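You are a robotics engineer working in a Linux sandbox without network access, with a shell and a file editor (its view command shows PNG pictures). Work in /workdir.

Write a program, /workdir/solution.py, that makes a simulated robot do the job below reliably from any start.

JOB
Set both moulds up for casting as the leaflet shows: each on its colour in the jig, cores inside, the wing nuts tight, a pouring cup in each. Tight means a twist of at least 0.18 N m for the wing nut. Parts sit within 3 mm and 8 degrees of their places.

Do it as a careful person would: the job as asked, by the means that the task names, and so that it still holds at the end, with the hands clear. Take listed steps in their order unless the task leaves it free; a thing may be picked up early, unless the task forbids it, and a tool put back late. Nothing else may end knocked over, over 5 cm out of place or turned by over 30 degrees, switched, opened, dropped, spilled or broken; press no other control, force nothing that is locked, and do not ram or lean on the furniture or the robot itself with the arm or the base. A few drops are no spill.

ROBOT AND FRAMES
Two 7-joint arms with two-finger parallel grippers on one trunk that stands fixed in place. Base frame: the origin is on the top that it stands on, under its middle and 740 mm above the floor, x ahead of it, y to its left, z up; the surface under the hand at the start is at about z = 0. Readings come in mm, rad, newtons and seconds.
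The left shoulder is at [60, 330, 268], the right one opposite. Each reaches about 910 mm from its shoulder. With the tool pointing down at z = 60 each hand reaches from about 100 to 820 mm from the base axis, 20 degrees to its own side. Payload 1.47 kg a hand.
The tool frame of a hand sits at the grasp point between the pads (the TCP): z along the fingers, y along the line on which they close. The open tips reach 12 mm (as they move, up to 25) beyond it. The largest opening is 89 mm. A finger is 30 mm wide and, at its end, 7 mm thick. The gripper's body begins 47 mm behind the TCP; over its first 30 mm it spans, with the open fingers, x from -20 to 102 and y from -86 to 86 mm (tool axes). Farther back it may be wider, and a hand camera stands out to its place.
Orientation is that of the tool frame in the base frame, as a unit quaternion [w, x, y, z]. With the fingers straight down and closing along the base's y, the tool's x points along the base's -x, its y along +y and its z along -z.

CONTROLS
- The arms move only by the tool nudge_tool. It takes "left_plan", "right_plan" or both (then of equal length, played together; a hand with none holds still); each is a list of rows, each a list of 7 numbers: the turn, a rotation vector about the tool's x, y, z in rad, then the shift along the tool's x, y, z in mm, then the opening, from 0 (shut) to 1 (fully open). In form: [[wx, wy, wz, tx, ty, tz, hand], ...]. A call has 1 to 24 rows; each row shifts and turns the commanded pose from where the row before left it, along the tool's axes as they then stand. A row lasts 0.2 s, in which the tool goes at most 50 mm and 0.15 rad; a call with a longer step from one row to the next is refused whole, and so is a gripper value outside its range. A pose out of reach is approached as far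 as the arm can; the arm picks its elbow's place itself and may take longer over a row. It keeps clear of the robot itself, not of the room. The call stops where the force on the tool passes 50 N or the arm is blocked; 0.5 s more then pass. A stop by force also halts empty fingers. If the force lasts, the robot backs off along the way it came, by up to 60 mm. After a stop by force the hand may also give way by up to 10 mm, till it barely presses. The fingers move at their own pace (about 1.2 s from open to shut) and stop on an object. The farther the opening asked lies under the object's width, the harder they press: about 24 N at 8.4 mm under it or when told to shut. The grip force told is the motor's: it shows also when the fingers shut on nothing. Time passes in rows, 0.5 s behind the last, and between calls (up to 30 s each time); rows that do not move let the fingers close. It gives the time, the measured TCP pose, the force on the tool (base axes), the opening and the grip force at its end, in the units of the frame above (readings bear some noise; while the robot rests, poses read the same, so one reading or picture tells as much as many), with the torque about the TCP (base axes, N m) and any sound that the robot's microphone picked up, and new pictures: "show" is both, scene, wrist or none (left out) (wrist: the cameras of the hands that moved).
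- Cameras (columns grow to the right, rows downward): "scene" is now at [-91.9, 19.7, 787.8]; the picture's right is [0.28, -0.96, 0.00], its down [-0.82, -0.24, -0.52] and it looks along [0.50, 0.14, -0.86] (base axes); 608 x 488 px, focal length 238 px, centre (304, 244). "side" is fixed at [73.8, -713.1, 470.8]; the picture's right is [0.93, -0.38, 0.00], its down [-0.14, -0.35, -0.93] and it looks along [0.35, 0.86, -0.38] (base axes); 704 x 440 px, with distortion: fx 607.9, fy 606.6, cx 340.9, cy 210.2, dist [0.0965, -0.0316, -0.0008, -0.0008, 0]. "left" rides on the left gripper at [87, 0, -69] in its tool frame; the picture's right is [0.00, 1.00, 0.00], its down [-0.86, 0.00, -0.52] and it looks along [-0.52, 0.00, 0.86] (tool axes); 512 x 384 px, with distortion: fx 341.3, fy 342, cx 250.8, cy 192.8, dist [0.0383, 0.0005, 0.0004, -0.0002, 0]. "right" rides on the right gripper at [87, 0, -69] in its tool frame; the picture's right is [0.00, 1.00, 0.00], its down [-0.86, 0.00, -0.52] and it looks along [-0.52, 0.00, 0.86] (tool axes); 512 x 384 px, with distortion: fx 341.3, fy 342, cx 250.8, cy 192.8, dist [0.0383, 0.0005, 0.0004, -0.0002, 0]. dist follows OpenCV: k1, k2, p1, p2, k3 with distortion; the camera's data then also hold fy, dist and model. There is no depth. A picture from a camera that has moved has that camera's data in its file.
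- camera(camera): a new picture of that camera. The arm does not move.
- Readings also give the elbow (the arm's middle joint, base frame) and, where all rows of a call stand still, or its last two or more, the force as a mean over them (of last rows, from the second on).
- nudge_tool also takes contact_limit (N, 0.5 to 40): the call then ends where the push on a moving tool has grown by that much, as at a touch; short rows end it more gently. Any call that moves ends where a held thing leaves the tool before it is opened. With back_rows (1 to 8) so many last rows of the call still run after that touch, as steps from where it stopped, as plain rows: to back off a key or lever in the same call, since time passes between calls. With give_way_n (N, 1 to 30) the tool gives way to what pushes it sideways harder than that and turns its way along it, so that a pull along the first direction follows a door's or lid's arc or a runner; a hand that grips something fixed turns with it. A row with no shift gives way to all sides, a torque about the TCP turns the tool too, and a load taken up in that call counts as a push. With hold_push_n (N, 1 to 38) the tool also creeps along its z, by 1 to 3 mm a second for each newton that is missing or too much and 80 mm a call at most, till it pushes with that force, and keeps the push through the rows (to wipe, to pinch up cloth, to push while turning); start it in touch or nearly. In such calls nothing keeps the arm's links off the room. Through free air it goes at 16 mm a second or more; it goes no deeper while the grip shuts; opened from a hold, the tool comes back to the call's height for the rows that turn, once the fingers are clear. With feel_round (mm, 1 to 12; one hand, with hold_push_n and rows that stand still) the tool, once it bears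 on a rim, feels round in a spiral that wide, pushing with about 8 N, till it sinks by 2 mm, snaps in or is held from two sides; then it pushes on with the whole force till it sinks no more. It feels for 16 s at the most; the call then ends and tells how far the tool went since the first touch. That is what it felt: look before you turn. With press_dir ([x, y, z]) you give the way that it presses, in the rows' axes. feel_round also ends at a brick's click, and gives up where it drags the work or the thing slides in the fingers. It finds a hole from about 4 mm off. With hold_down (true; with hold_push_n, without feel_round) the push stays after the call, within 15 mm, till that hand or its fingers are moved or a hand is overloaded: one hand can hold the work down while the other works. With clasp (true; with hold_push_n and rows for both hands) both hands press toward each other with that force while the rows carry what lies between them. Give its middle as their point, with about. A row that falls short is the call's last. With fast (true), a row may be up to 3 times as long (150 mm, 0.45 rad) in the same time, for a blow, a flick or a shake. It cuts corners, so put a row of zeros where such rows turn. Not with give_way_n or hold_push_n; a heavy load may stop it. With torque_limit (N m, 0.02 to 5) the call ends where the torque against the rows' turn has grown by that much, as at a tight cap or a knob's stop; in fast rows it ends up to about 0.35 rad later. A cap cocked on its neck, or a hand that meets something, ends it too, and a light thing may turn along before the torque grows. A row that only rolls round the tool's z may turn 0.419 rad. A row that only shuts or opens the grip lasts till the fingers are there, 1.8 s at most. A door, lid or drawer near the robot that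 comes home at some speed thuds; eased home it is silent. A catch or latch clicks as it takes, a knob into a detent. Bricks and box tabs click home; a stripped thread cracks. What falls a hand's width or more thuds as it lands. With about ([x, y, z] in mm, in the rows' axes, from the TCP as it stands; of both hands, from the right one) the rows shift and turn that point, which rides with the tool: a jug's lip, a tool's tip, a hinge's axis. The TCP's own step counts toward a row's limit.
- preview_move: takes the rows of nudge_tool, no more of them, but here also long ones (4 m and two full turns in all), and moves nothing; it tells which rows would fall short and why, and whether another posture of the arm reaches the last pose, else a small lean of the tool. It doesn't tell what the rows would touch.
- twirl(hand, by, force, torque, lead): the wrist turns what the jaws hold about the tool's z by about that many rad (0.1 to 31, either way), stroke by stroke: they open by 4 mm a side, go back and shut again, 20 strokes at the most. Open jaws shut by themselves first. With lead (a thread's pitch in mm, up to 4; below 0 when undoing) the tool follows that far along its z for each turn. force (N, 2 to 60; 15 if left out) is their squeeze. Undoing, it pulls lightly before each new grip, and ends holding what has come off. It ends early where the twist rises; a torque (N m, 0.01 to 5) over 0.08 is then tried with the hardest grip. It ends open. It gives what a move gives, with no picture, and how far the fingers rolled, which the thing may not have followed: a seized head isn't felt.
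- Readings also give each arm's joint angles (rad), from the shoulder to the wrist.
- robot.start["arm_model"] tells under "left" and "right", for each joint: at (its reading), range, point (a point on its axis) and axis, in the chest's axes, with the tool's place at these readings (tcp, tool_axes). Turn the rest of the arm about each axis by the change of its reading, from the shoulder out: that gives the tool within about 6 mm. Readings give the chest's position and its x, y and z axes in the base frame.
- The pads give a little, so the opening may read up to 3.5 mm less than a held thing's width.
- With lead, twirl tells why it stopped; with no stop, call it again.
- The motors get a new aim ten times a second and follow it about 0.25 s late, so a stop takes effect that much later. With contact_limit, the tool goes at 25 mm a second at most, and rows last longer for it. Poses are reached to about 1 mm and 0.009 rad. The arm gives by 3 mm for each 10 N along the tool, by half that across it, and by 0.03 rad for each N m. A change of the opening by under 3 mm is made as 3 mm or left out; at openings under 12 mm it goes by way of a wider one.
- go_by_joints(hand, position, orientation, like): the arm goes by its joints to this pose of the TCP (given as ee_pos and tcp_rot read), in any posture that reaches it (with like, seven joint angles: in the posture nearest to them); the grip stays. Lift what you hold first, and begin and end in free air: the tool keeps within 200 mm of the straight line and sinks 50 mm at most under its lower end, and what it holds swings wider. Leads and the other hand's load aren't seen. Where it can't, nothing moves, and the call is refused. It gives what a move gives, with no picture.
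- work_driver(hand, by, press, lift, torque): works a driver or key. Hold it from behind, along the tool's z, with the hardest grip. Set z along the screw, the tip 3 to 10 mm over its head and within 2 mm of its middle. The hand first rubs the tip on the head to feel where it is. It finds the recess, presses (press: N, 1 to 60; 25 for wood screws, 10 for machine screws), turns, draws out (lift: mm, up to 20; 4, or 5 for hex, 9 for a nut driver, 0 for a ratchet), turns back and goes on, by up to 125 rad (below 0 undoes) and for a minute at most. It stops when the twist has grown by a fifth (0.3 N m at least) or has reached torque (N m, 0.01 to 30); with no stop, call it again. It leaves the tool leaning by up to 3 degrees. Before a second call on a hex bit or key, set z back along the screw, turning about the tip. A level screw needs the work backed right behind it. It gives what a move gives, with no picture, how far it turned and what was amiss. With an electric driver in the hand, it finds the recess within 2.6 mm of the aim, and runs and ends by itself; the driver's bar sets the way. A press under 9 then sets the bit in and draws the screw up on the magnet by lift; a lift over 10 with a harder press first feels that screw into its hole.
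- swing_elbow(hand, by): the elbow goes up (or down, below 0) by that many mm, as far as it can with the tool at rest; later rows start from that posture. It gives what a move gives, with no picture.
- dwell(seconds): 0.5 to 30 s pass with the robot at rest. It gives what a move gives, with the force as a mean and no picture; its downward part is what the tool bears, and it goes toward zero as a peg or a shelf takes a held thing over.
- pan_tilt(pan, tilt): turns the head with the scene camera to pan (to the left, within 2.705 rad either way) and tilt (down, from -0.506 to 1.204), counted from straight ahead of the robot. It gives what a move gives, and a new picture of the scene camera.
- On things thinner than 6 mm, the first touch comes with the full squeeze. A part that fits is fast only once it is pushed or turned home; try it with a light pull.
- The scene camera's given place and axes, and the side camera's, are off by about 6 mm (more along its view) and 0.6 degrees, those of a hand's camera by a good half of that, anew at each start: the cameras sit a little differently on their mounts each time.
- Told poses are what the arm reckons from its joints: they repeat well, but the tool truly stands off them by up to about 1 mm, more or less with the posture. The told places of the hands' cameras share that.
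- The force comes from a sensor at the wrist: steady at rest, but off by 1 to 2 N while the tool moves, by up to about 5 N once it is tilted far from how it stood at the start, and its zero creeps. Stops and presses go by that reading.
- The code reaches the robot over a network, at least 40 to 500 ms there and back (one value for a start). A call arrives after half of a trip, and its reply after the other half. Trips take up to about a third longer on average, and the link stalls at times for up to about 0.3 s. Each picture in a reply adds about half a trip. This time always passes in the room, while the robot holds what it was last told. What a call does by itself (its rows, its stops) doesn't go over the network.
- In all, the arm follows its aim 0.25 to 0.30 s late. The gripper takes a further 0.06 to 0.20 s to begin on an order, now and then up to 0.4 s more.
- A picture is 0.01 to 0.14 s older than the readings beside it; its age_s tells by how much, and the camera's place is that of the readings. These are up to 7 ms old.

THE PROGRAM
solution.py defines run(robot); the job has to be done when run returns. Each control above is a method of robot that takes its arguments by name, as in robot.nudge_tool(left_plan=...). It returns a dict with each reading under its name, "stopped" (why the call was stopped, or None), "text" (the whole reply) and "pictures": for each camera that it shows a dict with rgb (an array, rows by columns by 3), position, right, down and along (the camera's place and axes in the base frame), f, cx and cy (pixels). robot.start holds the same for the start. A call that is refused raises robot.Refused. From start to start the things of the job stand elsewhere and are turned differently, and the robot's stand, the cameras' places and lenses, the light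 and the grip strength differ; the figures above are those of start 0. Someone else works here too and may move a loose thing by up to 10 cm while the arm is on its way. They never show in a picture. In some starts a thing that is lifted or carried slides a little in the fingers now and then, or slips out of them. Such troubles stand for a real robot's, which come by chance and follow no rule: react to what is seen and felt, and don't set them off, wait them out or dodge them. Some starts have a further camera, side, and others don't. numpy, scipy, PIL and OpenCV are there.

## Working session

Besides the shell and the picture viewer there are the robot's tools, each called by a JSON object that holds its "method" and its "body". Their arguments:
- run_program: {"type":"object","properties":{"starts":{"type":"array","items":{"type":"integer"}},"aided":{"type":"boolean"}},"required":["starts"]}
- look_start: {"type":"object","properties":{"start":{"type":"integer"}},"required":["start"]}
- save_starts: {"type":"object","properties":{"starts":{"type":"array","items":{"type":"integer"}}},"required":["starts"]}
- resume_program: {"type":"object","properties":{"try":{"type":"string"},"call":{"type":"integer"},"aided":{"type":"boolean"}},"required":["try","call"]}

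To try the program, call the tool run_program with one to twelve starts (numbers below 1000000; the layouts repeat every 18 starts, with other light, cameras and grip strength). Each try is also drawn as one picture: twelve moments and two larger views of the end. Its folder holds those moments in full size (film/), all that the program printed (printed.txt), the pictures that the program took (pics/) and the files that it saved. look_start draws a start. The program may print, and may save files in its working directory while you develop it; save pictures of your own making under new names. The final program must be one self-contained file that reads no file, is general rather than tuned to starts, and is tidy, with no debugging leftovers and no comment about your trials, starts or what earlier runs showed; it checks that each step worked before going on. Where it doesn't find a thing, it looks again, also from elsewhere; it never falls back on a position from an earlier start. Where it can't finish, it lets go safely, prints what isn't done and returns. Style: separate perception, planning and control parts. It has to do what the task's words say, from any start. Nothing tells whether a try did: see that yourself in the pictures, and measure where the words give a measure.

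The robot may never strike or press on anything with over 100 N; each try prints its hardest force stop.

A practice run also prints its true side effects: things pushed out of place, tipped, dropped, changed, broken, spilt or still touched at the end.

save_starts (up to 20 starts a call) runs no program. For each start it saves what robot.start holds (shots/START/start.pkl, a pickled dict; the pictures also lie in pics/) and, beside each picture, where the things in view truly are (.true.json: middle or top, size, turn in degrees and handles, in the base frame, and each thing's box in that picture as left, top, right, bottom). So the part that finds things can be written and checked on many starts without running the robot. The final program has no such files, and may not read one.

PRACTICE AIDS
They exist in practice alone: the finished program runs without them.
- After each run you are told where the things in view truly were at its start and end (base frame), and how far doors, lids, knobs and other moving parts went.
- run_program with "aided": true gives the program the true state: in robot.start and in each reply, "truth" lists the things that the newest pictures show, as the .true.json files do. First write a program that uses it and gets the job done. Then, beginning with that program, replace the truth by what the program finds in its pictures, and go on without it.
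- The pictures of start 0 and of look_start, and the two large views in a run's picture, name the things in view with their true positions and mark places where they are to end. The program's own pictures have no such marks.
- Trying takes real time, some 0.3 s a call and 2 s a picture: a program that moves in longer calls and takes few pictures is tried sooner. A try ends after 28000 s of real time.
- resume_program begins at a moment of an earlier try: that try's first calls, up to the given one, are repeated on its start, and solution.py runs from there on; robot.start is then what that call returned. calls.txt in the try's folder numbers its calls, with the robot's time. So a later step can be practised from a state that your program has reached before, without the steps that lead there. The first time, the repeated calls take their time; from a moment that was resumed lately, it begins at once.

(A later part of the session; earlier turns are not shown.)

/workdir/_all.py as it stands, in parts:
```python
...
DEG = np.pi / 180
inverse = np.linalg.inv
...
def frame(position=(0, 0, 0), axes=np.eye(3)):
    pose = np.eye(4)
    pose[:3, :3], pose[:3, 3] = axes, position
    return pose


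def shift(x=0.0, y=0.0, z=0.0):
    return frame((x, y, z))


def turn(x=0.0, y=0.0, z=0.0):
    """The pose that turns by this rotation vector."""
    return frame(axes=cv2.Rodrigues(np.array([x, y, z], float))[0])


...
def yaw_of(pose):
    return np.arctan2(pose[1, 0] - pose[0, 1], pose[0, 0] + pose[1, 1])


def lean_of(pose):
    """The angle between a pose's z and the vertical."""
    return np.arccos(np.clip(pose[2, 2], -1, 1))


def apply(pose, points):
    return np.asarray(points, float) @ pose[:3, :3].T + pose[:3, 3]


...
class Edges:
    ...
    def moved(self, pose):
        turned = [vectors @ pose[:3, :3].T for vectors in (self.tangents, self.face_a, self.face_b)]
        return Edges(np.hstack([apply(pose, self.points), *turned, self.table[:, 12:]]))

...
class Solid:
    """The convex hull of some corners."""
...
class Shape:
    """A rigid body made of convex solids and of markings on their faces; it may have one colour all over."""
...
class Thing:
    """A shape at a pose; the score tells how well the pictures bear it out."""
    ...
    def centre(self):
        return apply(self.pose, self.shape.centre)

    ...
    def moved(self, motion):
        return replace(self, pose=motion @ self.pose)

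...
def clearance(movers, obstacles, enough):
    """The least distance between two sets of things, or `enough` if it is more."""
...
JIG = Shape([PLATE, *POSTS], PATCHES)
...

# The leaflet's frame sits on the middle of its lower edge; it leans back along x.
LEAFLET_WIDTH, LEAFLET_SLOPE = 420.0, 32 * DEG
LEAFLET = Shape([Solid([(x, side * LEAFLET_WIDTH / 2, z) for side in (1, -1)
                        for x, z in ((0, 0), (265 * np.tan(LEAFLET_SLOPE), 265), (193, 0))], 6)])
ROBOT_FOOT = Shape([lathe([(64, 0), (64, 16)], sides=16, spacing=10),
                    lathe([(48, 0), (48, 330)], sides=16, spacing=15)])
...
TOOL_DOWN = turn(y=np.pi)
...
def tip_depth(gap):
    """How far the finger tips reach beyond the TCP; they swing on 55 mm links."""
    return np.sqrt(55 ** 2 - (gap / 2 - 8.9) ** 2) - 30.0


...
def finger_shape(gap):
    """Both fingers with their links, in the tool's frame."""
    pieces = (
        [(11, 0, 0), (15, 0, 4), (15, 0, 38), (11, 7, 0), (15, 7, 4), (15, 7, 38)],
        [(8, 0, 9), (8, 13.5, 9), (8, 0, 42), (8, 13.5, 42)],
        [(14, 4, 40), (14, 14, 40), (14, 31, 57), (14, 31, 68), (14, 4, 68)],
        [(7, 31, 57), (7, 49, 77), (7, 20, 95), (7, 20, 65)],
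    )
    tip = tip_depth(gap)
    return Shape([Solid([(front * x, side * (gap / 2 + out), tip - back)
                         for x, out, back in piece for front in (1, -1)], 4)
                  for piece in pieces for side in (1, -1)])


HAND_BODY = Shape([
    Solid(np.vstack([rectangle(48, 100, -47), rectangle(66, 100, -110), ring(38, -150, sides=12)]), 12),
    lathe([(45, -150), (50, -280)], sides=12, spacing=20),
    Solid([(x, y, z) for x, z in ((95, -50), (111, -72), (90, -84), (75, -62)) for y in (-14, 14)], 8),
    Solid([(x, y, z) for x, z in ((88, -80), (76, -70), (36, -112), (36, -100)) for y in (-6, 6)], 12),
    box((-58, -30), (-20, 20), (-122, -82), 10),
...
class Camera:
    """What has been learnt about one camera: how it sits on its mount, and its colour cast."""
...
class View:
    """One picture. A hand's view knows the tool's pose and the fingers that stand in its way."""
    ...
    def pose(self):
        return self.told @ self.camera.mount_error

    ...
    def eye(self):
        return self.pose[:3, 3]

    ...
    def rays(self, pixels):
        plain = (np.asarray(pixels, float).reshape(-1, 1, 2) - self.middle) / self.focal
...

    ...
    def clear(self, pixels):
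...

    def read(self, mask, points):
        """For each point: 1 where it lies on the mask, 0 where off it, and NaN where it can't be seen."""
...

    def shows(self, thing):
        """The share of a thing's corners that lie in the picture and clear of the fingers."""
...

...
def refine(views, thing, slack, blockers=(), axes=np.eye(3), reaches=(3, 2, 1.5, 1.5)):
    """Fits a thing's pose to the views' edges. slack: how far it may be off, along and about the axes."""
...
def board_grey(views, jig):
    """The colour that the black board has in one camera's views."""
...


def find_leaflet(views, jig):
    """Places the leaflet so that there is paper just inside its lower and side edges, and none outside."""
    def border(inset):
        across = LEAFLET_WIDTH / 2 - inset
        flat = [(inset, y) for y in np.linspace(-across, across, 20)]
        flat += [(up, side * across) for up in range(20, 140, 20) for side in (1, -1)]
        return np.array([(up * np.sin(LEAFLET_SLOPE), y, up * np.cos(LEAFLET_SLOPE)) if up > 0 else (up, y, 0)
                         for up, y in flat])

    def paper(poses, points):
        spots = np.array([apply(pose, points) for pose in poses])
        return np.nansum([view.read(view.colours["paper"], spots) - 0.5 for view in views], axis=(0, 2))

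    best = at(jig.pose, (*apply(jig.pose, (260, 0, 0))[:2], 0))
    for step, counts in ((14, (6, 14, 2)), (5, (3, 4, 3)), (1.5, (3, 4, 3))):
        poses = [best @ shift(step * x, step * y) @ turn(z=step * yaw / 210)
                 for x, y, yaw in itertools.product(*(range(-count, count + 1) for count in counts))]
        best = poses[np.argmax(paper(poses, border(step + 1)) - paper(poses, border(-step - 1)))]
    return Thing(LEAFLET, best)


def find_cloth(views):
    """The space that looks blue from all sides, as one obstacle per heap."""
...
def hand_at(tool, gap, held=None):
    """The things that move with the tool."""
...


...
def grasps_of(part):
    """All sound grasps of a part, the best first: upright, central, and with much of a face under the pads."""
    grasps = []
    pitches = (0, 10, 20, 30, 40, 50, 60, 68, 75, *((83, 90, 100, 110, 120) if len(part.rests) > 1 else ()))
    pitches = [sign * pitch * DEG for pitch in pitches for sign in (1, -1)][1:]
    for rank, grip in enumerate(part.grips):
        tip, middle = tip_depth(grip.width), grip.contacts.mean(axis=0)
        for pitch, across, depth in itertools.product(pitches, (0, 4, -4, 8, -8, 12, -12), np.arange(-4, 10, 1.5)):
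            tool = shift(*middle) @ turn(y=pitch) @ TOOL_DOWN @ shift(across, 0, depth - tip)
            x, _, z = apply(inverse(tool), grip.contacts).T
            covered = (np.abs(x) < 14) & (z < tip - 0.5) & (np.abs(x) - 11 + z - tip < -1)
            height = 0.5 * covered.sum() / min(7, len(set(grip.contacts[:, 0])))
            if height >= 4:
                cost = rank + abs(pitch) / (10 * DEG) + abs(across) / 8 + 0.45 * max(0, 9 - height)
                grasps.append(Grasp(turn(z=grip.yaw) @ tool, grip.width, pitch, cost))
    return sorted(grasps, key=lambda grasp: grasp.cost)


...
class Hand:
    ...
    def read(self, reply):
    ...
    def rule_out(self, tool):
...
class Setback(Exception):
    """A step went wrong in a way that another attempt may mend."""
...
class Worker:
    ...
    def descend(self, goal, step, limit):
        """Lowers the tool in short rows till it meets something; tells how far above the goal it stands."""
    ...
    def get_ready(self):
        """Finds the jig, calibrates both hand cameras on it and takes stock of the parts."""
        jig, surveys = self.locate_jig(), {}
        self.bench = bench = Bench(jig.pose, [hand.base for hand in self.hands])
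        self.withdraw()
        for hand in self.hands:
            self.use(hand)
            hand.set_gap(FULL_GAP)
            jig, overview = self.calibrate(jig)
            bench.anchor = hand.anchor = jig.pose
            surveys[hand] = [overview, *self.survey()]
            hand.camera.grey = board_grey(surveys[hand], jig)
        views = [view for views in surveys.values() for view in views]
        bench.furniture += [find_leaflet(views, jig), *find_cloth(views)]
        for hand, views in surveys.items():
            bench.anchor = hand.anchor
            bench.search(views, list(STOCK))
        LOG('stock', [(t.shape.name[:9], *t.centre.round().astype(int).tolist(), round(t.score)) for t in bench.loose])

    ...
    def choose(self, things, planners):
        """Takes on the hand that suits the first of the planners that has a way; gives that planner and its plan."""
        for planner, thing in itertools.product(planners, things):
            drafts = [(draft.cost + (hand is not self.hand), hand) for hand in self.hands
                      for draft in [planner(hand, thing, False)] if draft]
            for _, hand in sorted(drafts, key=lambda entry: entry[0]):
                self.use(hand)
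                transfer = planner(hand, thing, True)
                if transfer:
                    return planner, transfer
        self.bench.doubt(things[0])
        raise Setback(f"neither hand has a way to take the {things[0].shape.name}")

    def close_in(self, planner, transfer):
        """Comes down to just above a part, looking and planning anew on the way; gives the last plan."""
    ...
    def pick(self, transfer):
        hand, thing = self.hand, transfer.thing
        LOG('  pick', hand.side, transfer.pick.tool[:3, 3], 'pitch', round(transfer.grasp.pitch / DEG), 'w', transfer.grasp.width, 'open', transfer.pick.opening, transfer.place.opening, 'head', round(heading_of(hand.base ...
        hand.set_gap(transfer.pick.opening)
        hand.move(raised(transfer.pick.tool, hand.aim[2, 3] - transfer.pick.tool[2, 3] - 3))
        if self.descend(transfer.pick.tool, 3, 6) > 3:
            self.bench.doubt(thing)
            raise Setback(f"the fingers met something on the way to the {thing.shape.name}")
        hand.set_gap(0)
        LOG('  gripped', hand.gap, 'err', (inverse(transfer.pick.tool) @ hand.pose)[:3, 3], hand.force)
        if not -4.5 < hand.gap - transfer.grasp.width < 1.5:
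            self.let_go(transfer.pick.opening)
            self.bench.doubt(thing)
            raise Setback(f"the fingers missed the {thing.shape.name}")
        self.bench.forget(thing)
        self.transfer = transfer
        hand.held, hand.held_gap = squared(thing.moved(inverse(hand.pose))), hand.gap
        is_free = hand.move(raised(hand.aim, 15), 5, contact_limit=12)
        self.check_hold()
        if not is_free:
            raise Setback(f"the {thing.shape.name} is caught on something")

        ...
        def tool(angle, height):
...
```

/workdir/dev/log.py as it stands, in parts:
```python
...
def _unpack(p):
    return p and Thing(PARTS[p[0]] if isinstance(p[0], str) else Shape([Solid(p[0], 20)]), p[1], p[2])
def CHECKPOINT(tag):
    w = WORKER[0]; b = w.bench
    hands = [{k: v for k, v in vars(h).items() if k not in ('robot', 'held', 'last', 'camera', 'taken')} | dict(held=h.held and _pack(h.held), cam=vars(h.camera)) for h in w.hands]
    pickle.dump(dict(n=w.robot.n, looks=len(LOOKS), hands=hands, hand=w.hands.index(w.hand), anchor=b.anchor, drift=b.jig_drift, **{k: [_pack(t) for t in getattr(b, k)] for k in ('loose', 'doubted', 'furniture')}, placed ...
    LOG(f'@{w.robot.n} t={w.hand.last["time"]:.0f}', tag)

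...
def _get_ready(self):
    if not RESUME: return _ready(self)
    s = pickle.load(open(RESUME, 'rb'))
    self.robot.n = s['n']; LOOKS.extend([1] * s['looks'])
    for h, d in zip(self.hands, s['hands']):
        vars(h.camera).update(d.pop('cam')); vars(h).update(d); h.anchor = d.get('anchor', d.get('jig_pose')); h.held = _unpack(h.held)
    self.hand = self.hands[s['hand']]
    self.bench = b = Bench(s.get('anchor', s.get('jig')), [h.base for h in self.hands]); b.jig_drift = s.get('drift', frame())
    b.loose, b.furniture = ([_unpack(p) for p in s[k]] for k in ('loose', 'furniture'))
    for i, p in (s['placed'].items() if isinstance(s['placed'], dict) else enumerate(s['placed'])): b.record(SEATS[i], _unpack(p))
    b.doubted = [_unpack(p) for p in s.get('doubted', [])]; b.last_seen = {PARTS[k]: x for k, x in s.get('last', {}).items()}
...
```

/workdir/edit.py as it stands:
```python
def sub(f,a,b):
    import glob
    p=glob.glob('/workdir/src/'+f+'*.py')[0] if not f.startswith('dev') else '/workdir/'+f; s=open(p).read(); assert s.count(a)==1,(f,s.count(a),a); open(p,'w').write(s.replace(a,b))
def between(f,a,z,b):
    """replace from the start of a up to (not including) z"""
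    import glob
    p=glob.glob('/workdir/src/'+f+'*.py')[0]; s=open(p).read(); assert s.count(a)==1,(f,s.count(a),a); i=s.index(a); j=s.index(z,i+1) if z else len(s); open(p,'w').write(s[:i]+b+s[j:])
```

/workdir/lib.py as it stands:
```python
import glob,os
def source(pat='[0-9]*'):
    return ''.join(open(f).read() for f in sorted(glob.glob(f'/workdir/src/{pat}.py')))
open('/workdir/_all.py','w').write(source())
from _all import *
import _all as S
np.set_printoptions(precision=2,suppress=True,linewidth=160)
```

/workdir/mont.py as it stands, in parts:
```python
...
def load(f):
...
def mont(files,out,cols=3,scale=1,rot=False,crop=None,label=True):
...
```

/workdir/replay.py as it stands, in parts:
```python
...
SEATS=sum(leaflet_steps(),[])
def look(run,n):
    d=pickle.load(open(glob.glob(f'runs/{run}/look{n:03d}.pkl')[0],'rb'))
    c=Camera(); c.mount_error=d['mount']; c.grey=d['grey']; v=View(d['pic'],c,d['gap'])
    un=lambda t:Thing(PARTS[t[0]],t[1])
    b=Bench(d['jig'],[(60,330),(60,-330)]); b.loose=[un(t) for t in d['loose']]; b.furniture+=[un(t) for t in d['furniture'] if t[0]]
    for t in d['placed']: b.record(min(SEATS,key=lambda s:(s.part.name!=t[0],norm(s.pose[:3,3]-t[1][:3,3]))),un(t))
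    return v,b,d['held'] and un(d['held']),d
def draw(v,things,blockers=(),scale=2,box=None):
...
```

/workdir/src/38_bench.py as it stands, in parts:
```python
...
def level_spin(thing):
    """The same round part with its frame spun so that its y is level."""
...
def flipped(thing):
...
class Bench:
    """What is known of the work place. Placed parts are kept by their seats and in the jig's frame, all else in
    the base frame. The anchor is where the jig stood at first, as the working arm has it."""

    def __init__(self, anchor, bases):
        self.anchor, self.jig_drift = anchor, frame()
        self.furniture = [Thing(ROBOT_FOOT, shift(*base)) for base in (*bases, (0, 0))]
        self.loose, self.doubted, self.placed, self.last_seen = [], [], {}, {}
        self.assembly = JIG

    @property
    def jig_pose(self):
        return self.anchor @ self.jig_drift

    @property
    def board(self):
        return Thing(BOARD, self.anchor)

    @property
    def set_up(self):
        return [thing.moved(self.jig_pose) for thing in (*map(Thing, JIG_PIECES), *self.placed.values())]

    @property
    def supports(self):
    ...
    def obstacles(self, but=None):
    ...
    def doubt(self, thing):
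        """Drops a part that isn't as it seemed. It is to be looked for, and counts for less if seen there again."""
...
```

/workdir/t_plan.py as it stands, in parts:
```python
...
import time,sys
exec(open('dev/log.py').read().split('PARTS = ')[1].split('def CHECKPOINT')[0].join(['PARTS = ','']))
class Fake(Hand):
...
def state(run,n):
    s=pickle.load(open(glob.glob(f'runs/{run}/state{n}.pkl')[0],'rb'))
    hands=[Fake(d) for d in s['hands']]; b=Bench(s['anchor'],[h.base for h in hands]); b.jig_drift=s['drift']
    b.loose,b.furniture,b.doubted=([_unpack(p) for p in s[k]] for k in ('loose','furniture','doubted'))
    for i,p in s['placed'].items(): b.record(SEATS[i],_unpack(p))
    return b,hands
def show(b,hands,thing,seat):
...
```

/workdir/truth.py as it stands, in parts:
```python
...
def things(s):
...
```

{"method": "resume_program", "body": {"try": "023_start1", "call": 146}}

```text
start 1: the program ran to its end; ended at 388 s after 27 calls; force stops 0; side effects: none; picture: runs/025_start1/film.png
truly, at the start (base frame, mm): lower green mould half middle [154.0, 183.0, 22.0], turned -1.0 degrees; upper green mould half middle [216.0, 307.0, 19.0], turned 86.0 degrees; small brass core middle [347.0, 253.0, 19.0], turned -172.0 degrees; small brass core middle [472.0, 38.0, 7.0], turned 93.0 degrees; lower pink mould half middle [235.0, -205.0, 22.0], turned -90.0 degrees; upper pink mould half middle [227.0, -287.0, 19.0], turned 61.0 degrees; large brass core middle [420.0, -361.0, 19.0], turned -147.0 degrees; clamp bar middle [395.0, -30.0, 14.0], turned -90.0 degrees; pouring cup middle [278.0, 391.0, 12.0], turned 167.0 degrees; pouring cup middle [329.0, -265.0, 30.0], turned -36.0 degrees; wing nut middle [144.0, 266.0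, 20.0], turned 68.0 degrees; wing nut middle [203.0, -448.0, 7.0], turned -35.0 degrees; casting leaflet middle [580.0, -30.0, 133.0], turned -90.0 degrees; casting jig middle [270.0, -30.0, 44.0], turned -90.0 degrees; black project board middle [295.0, -30.0, 11.0], turned -90.0 degrees
truly, at the end (base frame, mm): lower green mould half middle [270.0, 6.0, 36.0], turned -90.0 degrees; upper green mould half middle [216.0, 307.0, 19.0], turned 86.0 degrees; small brass core middle [290.0, 6.0, 45.0], turned 57.0 degrees; small brass core middle [472.0, 38.0, 7.0], turned 93.0 degrees; lower pink mould half middle [270.0, -66.0, 36.0], turned -90.0 degrees; upper pink mould half middle [227.0, -287.0, 19.0], turned 61.0 degrees; large brass core middle [420.0, -361.0, 19.0], turned -147.0 degrees; clamp bar middle [395.0, -30.0, 14.0], turned -90.0 degrees; pouring cup middle [278.0, 391.0, 12.0], turned 167.0 degrees; pouring cup middle [329.0, -265.0, 30.0], turned -36.0 degrees; wing nut middle [144.0, 266.0, 20.0], turned 68.0 degrees; wing nut middle [203.0, -448.0, 7.0], turned -35.0 degrees; casting leaflet middle [582.0, -30.0, 133.0], turned -90.0 degrees; black project board middle [295.0, -30.0, 11.0], turned -90.0 degrees; casting jig middle [270.0, -30.0, 44.0], turned -90.0 degrees
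```

```bash
cd /workdir && ./lg 025 220 | tail -24; ls runs/025_start1/pics | tail -5
```

```text
== 025_start1
@146 t=322 SEAT review
  jig [-0.37 -0.29  0.17] 0.68
  seated [ 0.34  0.22 -0.15] [-0.05  0.09  0.16] 0.68 0.91
  seated [ 0.02 -0.14 -0.11] [-0.21  0.06  0.17] 0.74 1.0
@148 t=324 SEAT small brass core
  lead [np.float64(7.0)]
  confirm small brass core [470.94  36.17   6.9 ] moved [-0.37 -0.11 -0.  ] lean 90 ratio 0.8 col 0.97 [49, 59]
  lead [np.float64(6.9), np.float64(14.5)]
  confirm small brass core [471.12  35.99   6.89] moved [ 0.19 -0.18 -0.01] lean 90 ratio 0.84 col 0.98 [131, 131]
free [-0.2  0.2  0.6] [-0.02  0.   -0.01] [466.03  35.71  29.84] [ 0.94  0.05  0.34  0.05 -1.    0.02  0.34 -0.   -0.94]
short 4.6348800123441265 stopped in row 6 (left hand): the force on the tool changed by as much as was asked; the commanded pose now lies on the row's line, as far along as the tool got
0 [0.06 0.08 5.13] [-0.8 -0.2  0.4] [ 0.   -0.09 -0.02]
1 [-0.24 -0.02  4.33] [-1.2 -0.4  1. ] [ 0.01 -0.08 -0.02]
2 [-0.54 -0.12  3.83] [-1.5 -0.2  1.5] [ 0.   -0.09 -0.02]
3 [-0.94 -0.42  3.13] [-2.1  0.4  3. ] [-0.05 -0.09 -0.03]
4 [-0.34 -1.02  2.63] [-2.5  0.1  3.7] [-0.06 -0.11 -0.04]
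5 [-0.84 -0.82  2.03] [-2.4  0.3  3.4] [-0.07 -0.11 -0.04]
189_left.png
201_left.json
201_left.png
201_scene.json
201_scene.png
```

```bash
cd /workdir && ls runs/023_start1/look0[01]*.pkl | wc -l; python - <<'E'
from replay import *
ims=[]
v0,b,held,d=look('025_start1',sorted(int(f[-7:-4]) for f in glob.glob('runs/025_start1/look*.pkl'))[-1])
lf=[t for t in b.furniture if t.shape is LEAFLET][0]; print(lf.pose[:3,3],yaw_of(lf.pose)/DEG, b.anchor[:3,3])
import pickle
st=pickle.load(open('shots/1/start.pkl','rb'))
true=Thing(LEAFLET,shift(483.5,-30,0))
for cam in ('scene','side'):
    if cam in st['pictures']:
        v=View(st['pictures'][cam],Camera()); im=draw(v,[true],scale=2); ims.append(im); print(im.shape)
cv2.imwrite('m1.png',ims[-1]); cv2.imwrite('m2.png',ims[0])
E
```

```text
19
[483.84 -29.39   0.  ] 0.1654469236477734 [267.88 -30.97  23.17]
(976, 1216, 3)
(880, 1408, 3)
```

View /workdir/m1.png

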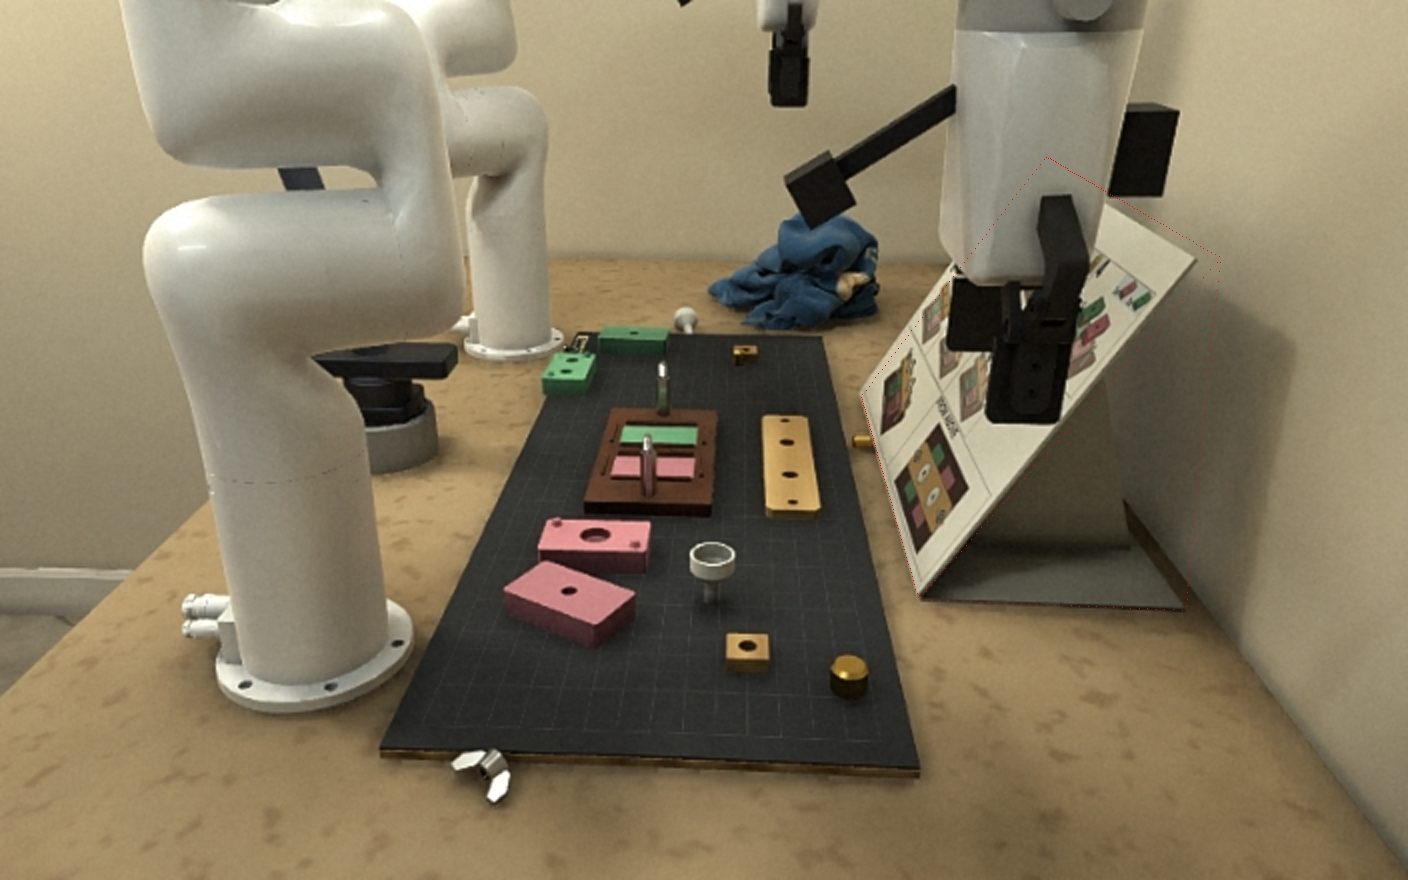

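```bash
cd /workdir && python - <<'E'
from replay import *
import pickle
st=pickle.load(open('shots/1/start.pkl','rb'))
v=View(st['pictures']['side'],Camera())
for p in ((1195/2,260/2),(920/2,595/2),(1183/2,608/2)):
    r=v.rays([p])[0]; print(v.eye+r*(-240-v.eye[1])/r[1])
# hand views
def build(slope,length):
    return Shape([Solid([(x, s*210, z) for s in (1,-1) for x,z in ((0,1),(length*np.sin(slope*DEG),1+length*np.cos(slope*DEG)),(length*np.sin(slope*DEG)+1,0.5+length*np.cos(slope*DEG)),(1,0.5))],4)])
vs=[look('023_start1',n)[0] for n in list(range(8,14))+list(range(21,27)) if glob.glob(f'runs/023_start1/look{n:03d}.pkl')]
for sl in (24,25,26,27,28,29,30,31,32):
    t=Thing(build(sl,297),shift(483.5,-30,0))
    f=refine(vs,t,(3,3,1,1e-3,1e-3,.01),reaches=(5,3,2))
    print(sl,round(f.score),f.pose[:3,3].round(1))
t=Thing(build(28,297),shift(483.5,-30,0))
mont([draw(x,[t],scale=1) for x in vs if x.shows(t)>0.1][:6],3,'m1.png') if 0 else None
cv2.imwrite('m1.png',np.vstack([np.hstack([draw(x,[t],scale=1) for x in vs[i:i+2]]) for i in (0,6)]))
E
```

```text
[ 634.33 -240.    263.09]
[ 484.81 -240.      3.5 ]
[ 674.62 -240.      1.17]
24 760 [484.2 -30.8   0.9]
25 794 [484.4 -31.    0.4]
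26 890 [484.2 -31.    0.7]
27 1029 [483.8 -30.9   1.6]
28 1108 [483.4 -30.9   2.7]
29 1169 [483.  -30.9   3.7]
30 1163 [482.6 -31.1   4.7]
31 1087 [482.3 -31.5   5.5]
32 1007 [481.8 -31.5   6.5]
```

```bash
cd /workdir && python - <<'E'
from replay import *
import pickle
st=pickle.load(open('shots/1/start.pkl','rb'))
v=View(st['pictures']['side'],Camera())
w,x,y,z=st['right_tcp_rot']; tool=frame(st['right_ee_pos'],Rotation.from_quat([x,y,z,w]).as_matrix()); print(tool.round(2))
im=draw(v,[Thing(HAND_BODY,tool),Thing(finger_shape(89),tool)],scale=5,box=(370,0,610,230))
cv2.imwrite('m1.png',im)
E
```

```text
[[  -1.    -0.     0.   471. ]
 [  -0.     1.     0.  -430.2]
 [  -0.     0.    -1.   261.6]
 [   0.     0.     0.     1. ]]
```

View /workdir/m1.png

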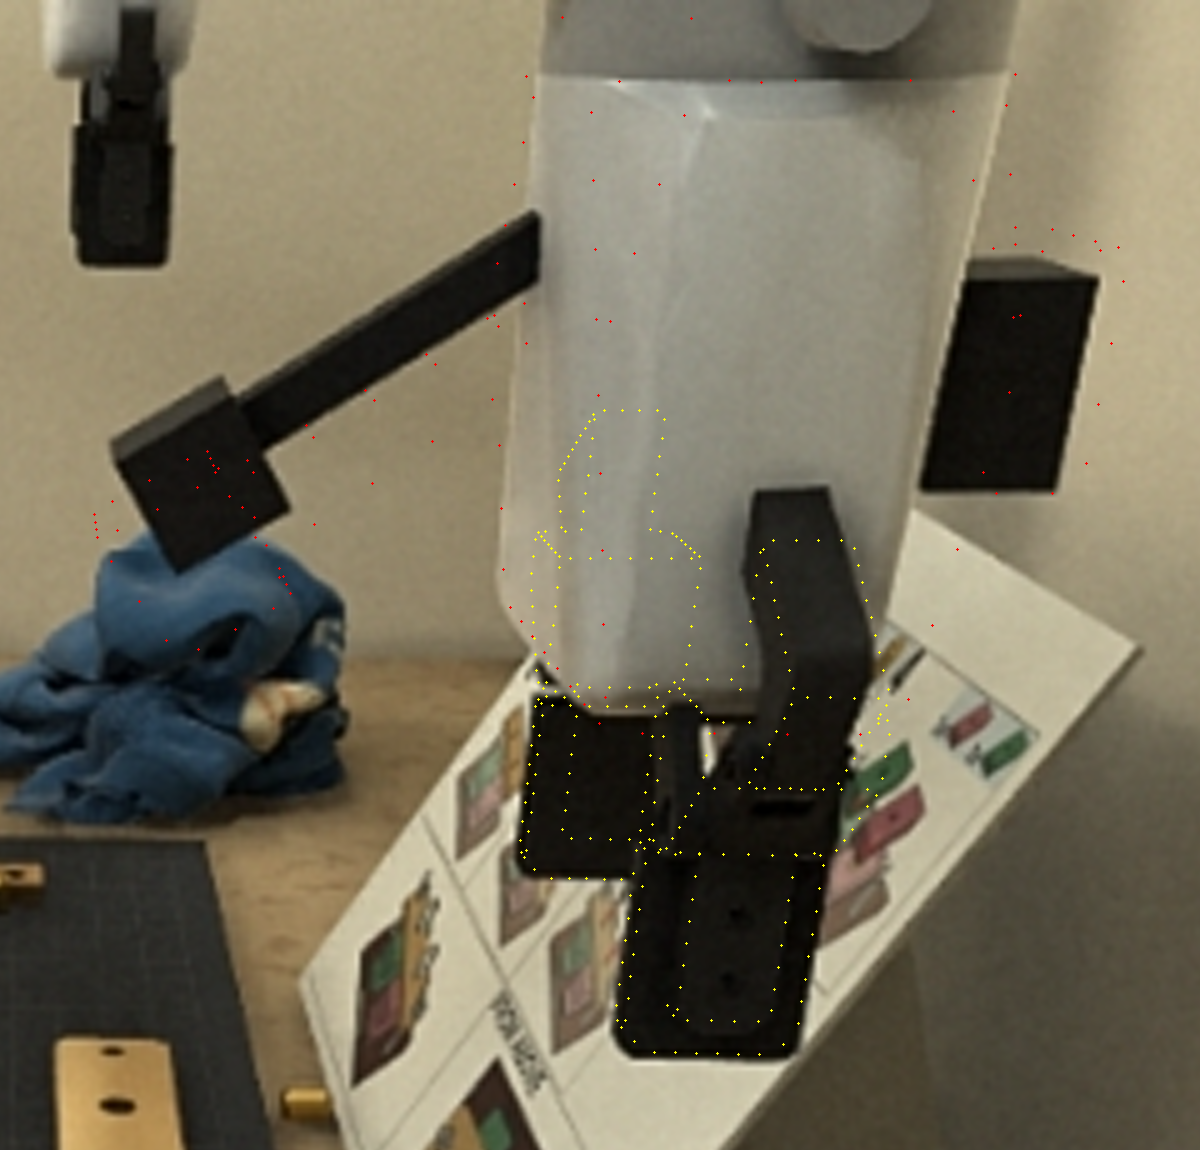

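```bash
cd /workdir && python - <<'E'
from edit import *
between('20','# The leaflet\'s frame sits','ROBOT_FOOT','''# The leaflet's frame sits on the middle of its sheet's lower edge, a little above the table; it leans back along x.
LEAFLET_WIDTH, LEAFLET_SLOPE, LEAFLET_LIFT = 420.0, 30 * DEG, 4.5
LEAFLET = Shape([Solid([(x, side * LEAFLET_WIDTH / 2, z) for side in (1, -1) for x, z in (
    (0, -LEAFLET_LIFT), (0, 0), (260 * np.tan(LEAFLET_SLOPE), 260), (193, -LEAFLET_LIFT))], 6)])

''')
sub('20','[(11, 0, 0), (15, 0, 4), (15, 0, 38), (11, 7, 0), (15, 7, 4), (15, 7, 38)]','[(12.5, 0, 0), (15, 0, 2.5), (15, 0, 38), (12.5, 7, 0), (15, 7, 2.5), (15, 7, 38)]')
sub('36','(260, 0, 0))[:2], 0))','(260, 0, 0))[:2], LEAFLET_LIFT))')
sub('36','    return Thing(LEAFLET, best)','    return refine(views, Thing(LEAFLET, best), (2, 2, 0.01, 1e-4, 1e-4, 0.005))')
E
cat > t_lf.py <<'E'
from replay import *
import json
for run,s in (('023_start1',1),('023_start11',11),('023_start12',12),('022_start4',4),('022_start3',3),('022_start5',5),('022_start6',6),('023_start2',2)):
    if not glob.glob(f'runs/{run}/look026.pkl'): print('no',run); continue
    d=json.load(open(f'shots/{s}/pics/000_scene.true.json')); T={t['name']:np.array(t['centre']) for t in (d if isinstance(d,list) else d['things'])}
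    want=T['casting leaflet']-T['casting jig']-(96.5,0,0)
    L=[look(run,n) for n in range(1,28)]
    grey={d['side']:d['grey'] for v,b,h,d in (look(run,n) for n in sorted(int(f[-7:-4]) for f in glob.glob(f'runs/{run}/look*.pkl'))[13:60]) if d['grey'] is not None}
    for side,ns in (('left',[0,*range(7,13)]),('right',[13,*range(20,26)])):
        vs=[L[n][0] for n in ns]; cam=vs[-1].camera; jig=Thing(JIG,L[ns[-1]][3]['jig']); 
        for v in vs: v.camera=cam
        cam.grey=board_grey(vs,jig)
        lf=find_leaflet(vs,jig)
        print(run,side,((lf.pose[:3,3]-jig.pose[:3,3])-want)[:2].round(1),round(yaw_of(lf.pose)/DEG,2),round(yaw_of(jig.pose)/DEG,2))
E
cat lib.py; python t_lf.py
```

```text
import glob,os
def source(pat='[0-9]*'):
    return ''.join(open(f).read() for f in sorted(glob.glob(f'/workdir/src/{pat}.py')))
open('/workdir/_all.py','w').write(source())
from _all import *
import _all as S
np.set_printoptions(precision=2,suppress=True,linewidth=160)
023_start1 left [-0.7 -0.8] -0.34 -0.46
023_start1 right [ 0.8 -0.3] -0.18 -0.24
023_start11 left [0.8 0.1] 0.12 0.09
023_start11 right [-1.3  1.4] 0.23 0.34
023_start12 left [ 0.7 -1.2] 0.86 -0.09
023_start12 right [ 1.5 -1.8] 0.75 -0.2
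022_start4 left [0.5 1.4] -1.03 -0.08
022_start4 right [1.6 0.1] -1.7 -0.65
022_start3 left [0.3 0. ] -0.01 -0.02
022_start3 right [ 1.3 -0.2] -0.04 -0.16
022_start5 left [0.3 1.2] -0.62 0.12
022_start5 right [-0.   1.2] -0.81 -0.12
022_start6 left [ 0.6 -0.6] -0.17 -0.13
022_start6 right [ 1.  -0.1] -0.16 -0.04
023_start2 left [ 1.  -3.2] 1.72 0.02
023_start2 right [ 1.3 -3.6] 1.56 -0.16
```

```bash
cd /workdir && python - <<'E'
from edit import *
sub('38','''    """What is known of the work place. Placed parts are kept by their seats and in the jig's frame, all else in
    the base frame. The anchor is where the jig stood at first, as the working arm has it."""''','''    """What is known of the work place. The anchor is where the jig stood at first, as the working arm has it.
    Bystanders are kept in the anchor's frame, placed parts in the jig's, and all else in the base frame."""''')
sub('38','''        self.furniture = [Thing(ROBOT_FOOT, shift(*base)) for base in (*bases, (0, 0))]
        self.loose, self.doubted, self.placed, self.last_seen = [], [], {}, {}
''','''        self.feet = [Thing(ROBOT_FOOT, shift(*base)) for base in (*bases, (0, 0))]
        self.bystanders, self.loose, self.doubted, self.placed, self.last_seen = [], [], [], {}, {}
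''')
sub('38','''    @property
    def set_up(self):''','''    @property
    def furniture(self):
        return [*self.feet, *(thing.moved(self.anchor) for thing in self.bystanders)]

    @property
    def set_up(self):''')
sub('55','''        bench.furniture += [find_leaflet(views, jig), *find_cloth(views)]
''','''        bystanders = [find_leaflet(surveys[self.hand], jig), *find_cloth(views)]
        bench.bystanders = [thing.moved(inverse(jig.pose)) for thing in bystanders]
''')
sub('55','''        self.bench.doubt(things[0])
        raise Setback(f"neither''','''        self.bench.doubt(things[0])
        for hand in self.hands:
            hand.verdicts.clear()
        raise Setback(f"neither''')
sub('55','''        if self.descend(transfer.pick.tool, 3, 6) > 3:
            self.bench.doubt(thing)
''','''        if all(self.descend(transfer.pick.tool, step, 6) > 3 for step in (3, 1)):
            hand.rule_out(transfer.pick.tool)
            self.bench.doubt(thing)
''')
sub('dev/log.py',"    b.loose, b.furniture = ([_unpack(p) for p in s[k]] for k in ('loose', 'furniture'))\n","    b.loose = [_unpack(p) for p in s['loose']]; b.bystanders = _bystanders([_unpack(p) for p in s['furniture']], b.anchor)\n")
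sub('dev/log.py',"def CHECKPOINT(tag):","""def _bystanders(things, anchor):
    return [(t.moved(shift(-2, 0, 4.5)) if t.shape is LEAFLET and t.pose[2, 3] < 2 else t).moved(inverse(anchor)) for t in things if t.shape is not ROBOT_FOOT]
def CHECKPOINT(tag):""")
s=open('t_plan.py').read()
s=s.replace("b.loose,b.furniture,b.doubted=([_unpack(p) for p in s[k]] for k in ('loose','furniture','doubted'))","b.loose,f,b.doubted=([_unpack(p) for p in s[k]] for k in ('loose','furniture','doubted')); b.bystanders=_bystanders(f,b.anchor)")
open('t_plan.py','w').write(s)
s=open('replay.py').read()
s=s.replace("b.furniture+=[un(t) for t in d['furniture'] if t[0]]","b.bystanders=[un(t).moved(inverse(b.anchor)) for t in d['furniture'] if t[0]]")
open('replay.py','w').write(s)
E
grep -n furniture t_det.py crops.py t_x.py; python - <<'E'
from t_plan import *
for run,n in (('023_start1',146),('023_start11',174)):
    b,hands=state(run,n)
    for t in b.loose:
        if lean_of(t.pose)>0.5 or t.centre[2]<12 and 0:
            print(run,t.shape.name,t.centre); show(b,hands,t,next(s for s in SEATS if s.part is t.shape))
E
```

```text
t_det.py:9:    b=Bench(jig.pose,[(60,330),(60,-330)]); b.furniture+=[find_leaflet(allv,jig),*find_cloth(allv)]; t1=time.time()
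023_start1 small brass core [471.3   36.28   6.9 ]
   seat left 3.0 s None
   seat right 2.8 s None
   stand left 5.8 s None
   stand right 5.6 s None
   lay left 3.4 s None
   lay right 3.4 s None
023_start1 pouring cup [277.08 390.3   12.01]
   seat left 0.6 s ('pitch', -20, 'w', 32, 'cost', 2.0, np.float64(2.2), np.float64(0.1), 'pick', array([270., 418.,  30.]), array([ 0.18, -0.74, -0.65]), 81, 50, 'place', array([271.,  -1., 111.]), array([-0.17,  0.3 , -0.94]), 177)
   seat right 1.8 s None
   stand left 0.5 s ('pitch', -20, 'w', 32, 'cost', 2.0, np.float64(2.2), np.float64(0.1), 'pick', array([270., 418.,  30.]), array([ 0.18, -0.74, -0.65]), 81, 50, 'place', array([381., 165.,  62.]), array([-0.3 ,  0.17, -0.94]), 177)
   stand right 1.9 s None
   lay left 1.0 s ('pitch', 40, 'w', 32, 'cost', 4.0, np.float64(1.6), np.float64(0.8), 'pick', array([271., 414.,  35.]), array([ 0.12, -0.48, -0.87]), 262, 50, 'place', array([253., 153.,  44.]), array([-0.36,  0.33, -0.87]), 180)
   lay right 1.8 s ('pitch', 83, 'w', 32, 'cost', 8.3, np.float64(5.1), np.float64(0.9), 'pick', array([275., 398.,  39.]), array([-0.06,  0.23, -0.97]), 210, 50, 'place', array([177., 178.,  48.]), array([ 0.05,  0.23, -0.97]), 180)
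023_start1 wing nut [ 203.42 -446.2     7.58]
   seat left 0.2 s None
   seat right 0.0 s None
   stand left 0.5 s None
   stand right 2.6 s ('pitch', -40, 'w', 38, 'cost', np.float64(8.0), np.float64(4.8), np.float64(1.3), 'pick', array([ 191., -464.,   26.]), array([ 0.49,  0.69, -0.53]), 280, 56, 'place', array([ 422., -250.,   38.]), array([-0.32,  0.56, -0.77]), 108)
   lay left 0.3 s None
   lay right 0.6 s ('pitch', 60, 'w', 38, 'cost', np.float64(10.0), np.float64(3.5), np.float64(1.1), 'pick', array([ 195., -458.,   30.]), array([ 0.36,  0.5 , -0.79]), 98, 45.0, 'place', array([ 203., -396.,   39.]), array([-0.56,  0.26, -0.79]), 180)
023_start11 pouring cup [355.59 338.87  15.12]
   seat left 2.6 s ('pitch', 50, 'w', 32, 'cost', 6.0, np.float64(1.4), np.float64(1.4), 'pick', array([356., 350.,  37.]), array([-0.02, -0.33, -0.94]), 264, 50, 'place', array([312., -31.,  96.]), array([ 0.39, -0.66, -0.64]), 175)
   seat right 1.8 s None
   stand left 2.8 s ('pitch', -30, 'w', 32, 'cost', 3.5, np.float64(4.4), np.float64(0.5), 'pick', array([353., 363.,  39.]), array([ 0.1 , -0.65, -0.76]), 71, 50, 'place', array([379., 119.,  60.]), array([-0.5 ,  0.  , -0.87]), 214)
   stand right 2.0 s None
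   lay left 1.6 s ('pitch', 60, 'w', 32, 'cost', 6.0, np.float64(1.3), np.float64(0.0), 'pick', array([356., 356.,  42.]), array([-0.01, -0.16, -0.99]), 262, 50, 'place', array([379., 109.,  48.]), array([-0.14,  0.09, -0.99]), 180)
   lay right 1.7 s ('pitch', 75, 'w', 32, 'cost', 7.5, np.float64(4.8), np.float64(0.7), 'pick', array([356., 350.,  43.]), array([ 0. ,  0.1, -1. ]), 201, 50, 'place', array([290., 129.,  49.]), array([ 0.04,  0.09, -1.  ]), 180)
```

```bash
cd /workdir && cat > t_tr.py <<'E'
from t_plan import *
import json
def truth(s):
    d=json.load(open(f'shots/{s}/pics/000_scene.true.json')); return d if isinstance(d,list) else d['things']
for s in range(18):
    T=truth(s); jig=next((t for t in T if t['name']=='casting jig'),None); lf=next((t for t in T if t['name']=='casting leaflet'),None)
    for t in T:
        if t['foot_top_z'][0]<5 and any(w in t['name'] for w in ('core','nut','cup','half')): print(s,t['name'],t['centre'],t['size'],t['yaw'],t['tilt'],'edge',jig['centre'][0]+185,'leaflet',lf and lf['centre'][0]-96.5,lf and lf['centre'][1],lf and lf['yaw'])
b,hands=state('023_start1',146)
t=next(t for t in b.loose if 'small' in t.shape.name); print(t.centre,t.pose[:3,2],b.anchor[:3,3],b.furniture[3].pose[:3,3])
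obs=b.obstacles(but=t); grip=t.shape.grips[0]; tip=tip_depth(grip.width); middle=grip.contacts.mean(axis=0)
for pitch in (90,100,110,120,130,140):
    best={}
    for across,depth in itertools.product(np.arange(-14,14.1,1),np.arange(-6,8,0.75)):
        tool=shift(*middle)@turn(y=pitch*DEG)@TOOL_DOWN@shift(across,0,depth-tip)
        x,_,z=apply(inverse(tool),grip.contacts).T
        h=0.5*((np.abs(x)<14)&(z<tip-0.5)&(np.abs(x)-11+z-tip<-1)).sum()
        if h<4: continue
        for spin in (t.shape.spins[0],t.shape.spins[12]):
            p=t.pose@spin@tool
            if p[2,2]<0:
                c=min(clearance(hand_at(p,13.8),obs,5),clearance(hand_at(p,21),obs,5)); k=4 if h<6 else 6 if h<9 else 9
                if c>best.get(k,(-9,))[0]: best[k]=(round(float(c),1),float(across),float(depth))
    print(pitch,best)
E
python t_tr.py
```

```text
1 small brass core [472.0, 38.0, 7.0] [14.0, 14.0, 19.0] 93.0 90 edge 455.0 leaflet 483.5 -30.0 -90.0
1 pouring cup [278.0, 391.0, 12.0] [32.0, 32.0, 41.0] 167.0 70 edge 455.0 leaflet 483.5 -30.0 -90.0
1 wing nut [203.0, -448.0, 7.0] [38.0, 18.0, 21.0] -35.0 98 edge 455.0 leaflet 483.5 -30.0 -90.0
2 large brass core [288.0, -299.0, 12.0] [24.0, 24.0, 19.0] -2.0 90 edge 505.0 leaflet 529.5 119.0 -88.0
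11 large brass core [522.0, -282.0, 12.0] [24.0, 24.0, 19.0] -89.0 90 edge 505.0 leaflet 533.5 -80.0 -90.0
11 pouring cup [355.0, 341.0, 12.0] [32.0, 32.0, 41.0] 118.0 69 edge 505.0 leaflet 533.5 -80.0 -90.0Traceback (most recent call last):
  File "/workdir/t_tr.py", line 8, in <module>
    if t['foot_top_z'][0]<5 and any(w in t['name'] for w in ('core','nut','cup','half')): print(s,t['name'],t['centre'],t['size'],t['yaw'],t['tilt'],'edge',jig['centre'][0]+185,'leaflet',lf and lf['centre'][0]-96.5,lf and lf['centre'][1],lf and lf['yaw'])
       ~^^^^^^^^^^^^^^
KeyError: 'foot_top_z'
```

```bash
cd /workdir && sed -i "s/if t\['foot_top_z'\]\[0\]<5 and/if t.get('foot_top_z',[9])[0]<5 and/; s/for s in range(18):/for s in range(12,18):/" t_tr.py && python t_tr.py
```

```text
12 lower green mould half [183.0, 465.0, 21.0] [48.0, 84.0, 25.0] 90.0 13 edge 505.0 leaflet 530.5 230.0 -89.0
14 small brass core [521.0, 0.0, 7.0] [14.0, 14.0, 19.0] 87.0 90 edge 505.0 leaflet 533.5 20.0 -90.0
15 pouring cup [424.0, -487.0, 21.0] [32.0, 32.0, 41.0] 155.0 0 edge 505.0 leaflet 533.5 -80.0 -90.0
17 small brass core [463.0, 176.0, 10.0] [14.0, 14.0, 19.0] 173.0 0 edge 455.0 leaflet 484.5 12.0 -90.0
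[471.3   36.28   6.9 ] [1.   0.07 0.  ] [268.25 -30.68  23.  ] [481.84 -29.39   4.5 ]
90 {}
100 {4: (-4.0, -14.0, 0.75), 6: (-4.8, -13.0, 0.75), 9: (-7.2, -13.0, 4.5)}
110 {4: (0.6, 3.0, -0.75), 6: (0.5, 2.0, 0.0), 9: (-0.5, 1.0, 2.25)}
120 {4: (1.9, 5.0, -0.75), 6: (1.2, 5.0, 0.0), 9: (0.4, 4.0, 1.5)}
130 {4: (2.3, 7.0, -1.5), 6: (3.3, 8.0, -0.75), 9: (1.9, 7.0, 1.5)}
140 {4: (3.5, 12.0, 2.25), 6: (4.1, 11.0, 1.5), 9: (2.6, 10.0, 3.0)}
```

```bash
cd /workdir && python - <<'E'
from edit import *
sub('40','(83, 90, 100, 110, 120)','(83, *range(90, 141, 10))')
E
python - <<'E'
from t_plan import *
b,hands=state('023_start1',146)
t=next(t for t in b.loose if 'small' in t.shape.name)
for x in (t,flipped(t),t.moved(shift(-3,0,0)),t.moved(shift(2,0,0))):
    x=level_spin(x); b.loose=[o for o in b.loose if 'small' not in o.shape.name]+[x]; print(x.centre,x.pose[:3,2]); show(b,hands,x,SEATS[3])
E
python build.py log short resume=023_start1:146
```

```text
[471.3   36.28   6.9 ] [1.   0.07 0.  ]
   seat left 3.1 s None
   seat right 3.0 s None
   stand left 6.1 s None
   stand right 5.9 s None
   lay left 3.8 s ('pitch', 130, 'w', 13.8, 'cost', np.float64(14.7), np.float64(1.8), np.float64(1.3), 'pick', array([461.,  35.,  31.]), array([ 0.64,  0.05, -0.77]), 221, 31.8, 'place', array([385., 173.,  40.]), array([ 0.58, -0.28, -0.77]), 180)
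   lay right 3.7 s ('pitch', 130, 'w', 13.8, 'cost', np.float64(14.7), np.float64(1.9), np.float64(1.3), 'pick', array([461.,  35.,  31.]), array([ 0.64,  0.05, -0.77]), 142, 31.8, 'place', array([ 402., -215.,   40.]), array([ 0.61,  0.2 , -0.77]), 180)
[471.3   36.28   6.9 ] [-1.   -0.07  0.  ]
   seat left 4.1 s None
   seat right 3.9 s None
   stand left 4.0 s ('pitch', -40, 'w', 13.8, 'cost', np.float64(5.4), np.float64(2.8), np.float64(2.8), 'pick', array([459.,  35.,  29.]), array([ 0.76,  0.06, -0.64]), 221, 31.8, 'place', array([403., 154.,  39.]), array([-0.18,  0.31, -0.93]), 147)
   stand right 3.9 s ('pitch', -40, 'w', 13.8, 'cost', np.float64(5.4), np.float64(2.9), np.float64(2.8), 'pick', array([459.,  35.,  29.]), array([ 0.76,  0.06, -0.64]), 142, 31.8, 'place', array([ 420., -197.,   39.]), array([-0.18, -0.31, -0.93]), 220)
   lay left 3.9 s None
   lay right 3.6 s None
[468.3   36.28   6.9 ] [1.   0.07 0.  ]
   seat left 3.0 s None
   seat right 3.0 s None
   stand left 6.0 s None
   stand right 5.7 s None
   lay left 3.5 s ('pitch', 120, 'w', 13.8, 'cost', np.float64(14.1), np.float64(1.9), np.float64(0.5), 'pick', array([462.,  36.,  32.]), array([ 0.5 ,  0.04, -0.87]), 220, 31.8, 'place', array([389., 171.,  41.]), array([ 0.45, -0.22, -0.87]), 180)
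   lay right 3.6 s ('pitch', 120, 'w', 13.8, 'cost', np.float64(14.1), np.float64(1.9), np.float64(0.5), 'pick', array([462.,  36.,  32.]), array([ 0.5 ,  0.04, -0.87]), 142, 31.8, 'place', array([ 406., -214.,   41.]), array([ 0.47,  0.16, -0.87]), 180)
[473.3   36.28   6.9 ] [1.   0.07 0.  ]
   seat left 3.0 s None
   seat right 2.9 s None
   stand left 6.0 s None
   stand right 6.1 s None
   lay left 3.9 s ('pitch', 130, 'w', 13.8, 'cost', np.float64(15.6), np.float64(2.0), np.float64(0.9), 'pick', array([462.,  35.,  32.]), array([ 0.64,  0.05, -0.77]), 221, 31.8, 'place', array([384., 173.,  41.]), array([ 0.58, -0.28, -0.77]), 180)
   lay right 3.8 s ('pitch', 130, 'w', 13.8, 'cost', np.float64(15.6), np.float64(2.0), np.float64(1.0), 'pick', array([462.,  35.,  32.]), array([ 0.64,  0.05, -0.77]), 142, 31.8, 'place', array([ 401., -216.,   41.]), array([ 0.61,  0.2 , -0.77]), 180)
/workdir/runs/023_start1/state146.pkl
```

{"method": "resume_program", "body": {"try": "023_start1", "call": 146}}

```text
start 1: the program ran to its end; ended at 1435 s after 550 calls; force stops 0; side effects: none; picture: runs/026_start1/film.png
truly, at the start (base frame, mm): lower green mould half middle [154.0, 183.0, 22.0], turned -1.0 degrees; upper green mould half middle [216.0, 307.0, 19.0], turned 86.0 degrees; small brass core middle [347.0, 253.0, 19.0], turned -172.0 degrees; small brass core middle [472.0, 38.0, 7.0], turned 93.0 degrees; lower pink mould half middle [235.0, -205.0, 22.0], turned -90.0 degrees; upper pink mould half middle [227.0, -287.0, 19.0], turned 61.0 degrees; large brass core middle [420.0, -361.0, 19.0], turned -147.0 degrees; clamp bar middle [395.0, -30.0, 14.0], turned -90.0 degrees; pouring cup middle [278.0, 391.0, 12.0],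 turned 167.0 degrees; pouring cup middle [329.0, -265.0, 30.0], turned -36.0 degrees; wing nut middle [144.0, 266.0, 20.0], turned 68.0 degrees; wing nut middle [203.0, -448.0, 7.0], turned -35.0 degrees; casting leaflet middle [580.0, -30.0, 133.0], turned -90.0 degrees; casting jig middle [270.0, -30.0, 44.0], turned -90.0 degrees; black project board middle [295.0, -30.0, 11.0], turned -90.0 degrees
truly, at the end (base frame, mm): lower green mould half middle [270.0, 9.0, 36.0], turned -91.0 degrees; upper green mould half middle [270.0, 8.0, 53.0], turned 89.0 degrees; small brass core middle [289.0, 8.0, 45.0], turned 56.0 degrees; small brass core middle [251.0, 9.0, 45.0], turned -64.0 degrees; lower pink mould half middle [269.0, -63.0, 36.0], turned -91.0 degrees; upper pink mould half middle [269.0, -63.0, 53.0], turned 89.0 degrees; large brass core middle [269.0, -63.0, 45.0], turned -124.0 degrees; clamp bar middle [270.0, -27.0, 68.0], turned -90.0 degrees; pouring cup middle [269.0, -64.0, 78.0], turned -26.0 degrees; pouring cup middle [270.0, 8.0, 78.0], turned 47.0 degrees; wing nut middle [269.0, -117.0, 84.0], turned 171.0 degrees; wing nut middle [270.0, 63.0, 84.0], turned 8.0 degrees; blue t-shirt middle [447.0, 523.0, 44.0], its own corners (two of the hem, then the upper outer ends) [[439.0, 617.0, 3.0], [466.0, 513.0, 2.0], [319.0, 604.0, 12.0], [507.0, 592.0, 1.0]], the middle of its top edge [416.0, 413.0, 5.0], 12% lying open
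Setback: the small brass core has to be taken in another way.
Setback: neither hand has a way to take the wing nut.
Setback: neither hand has a way to take the wing nut.
Setback: neither hand has a way to take the wing nut.
Setback: the wing nut slipped out of the fingers.
```

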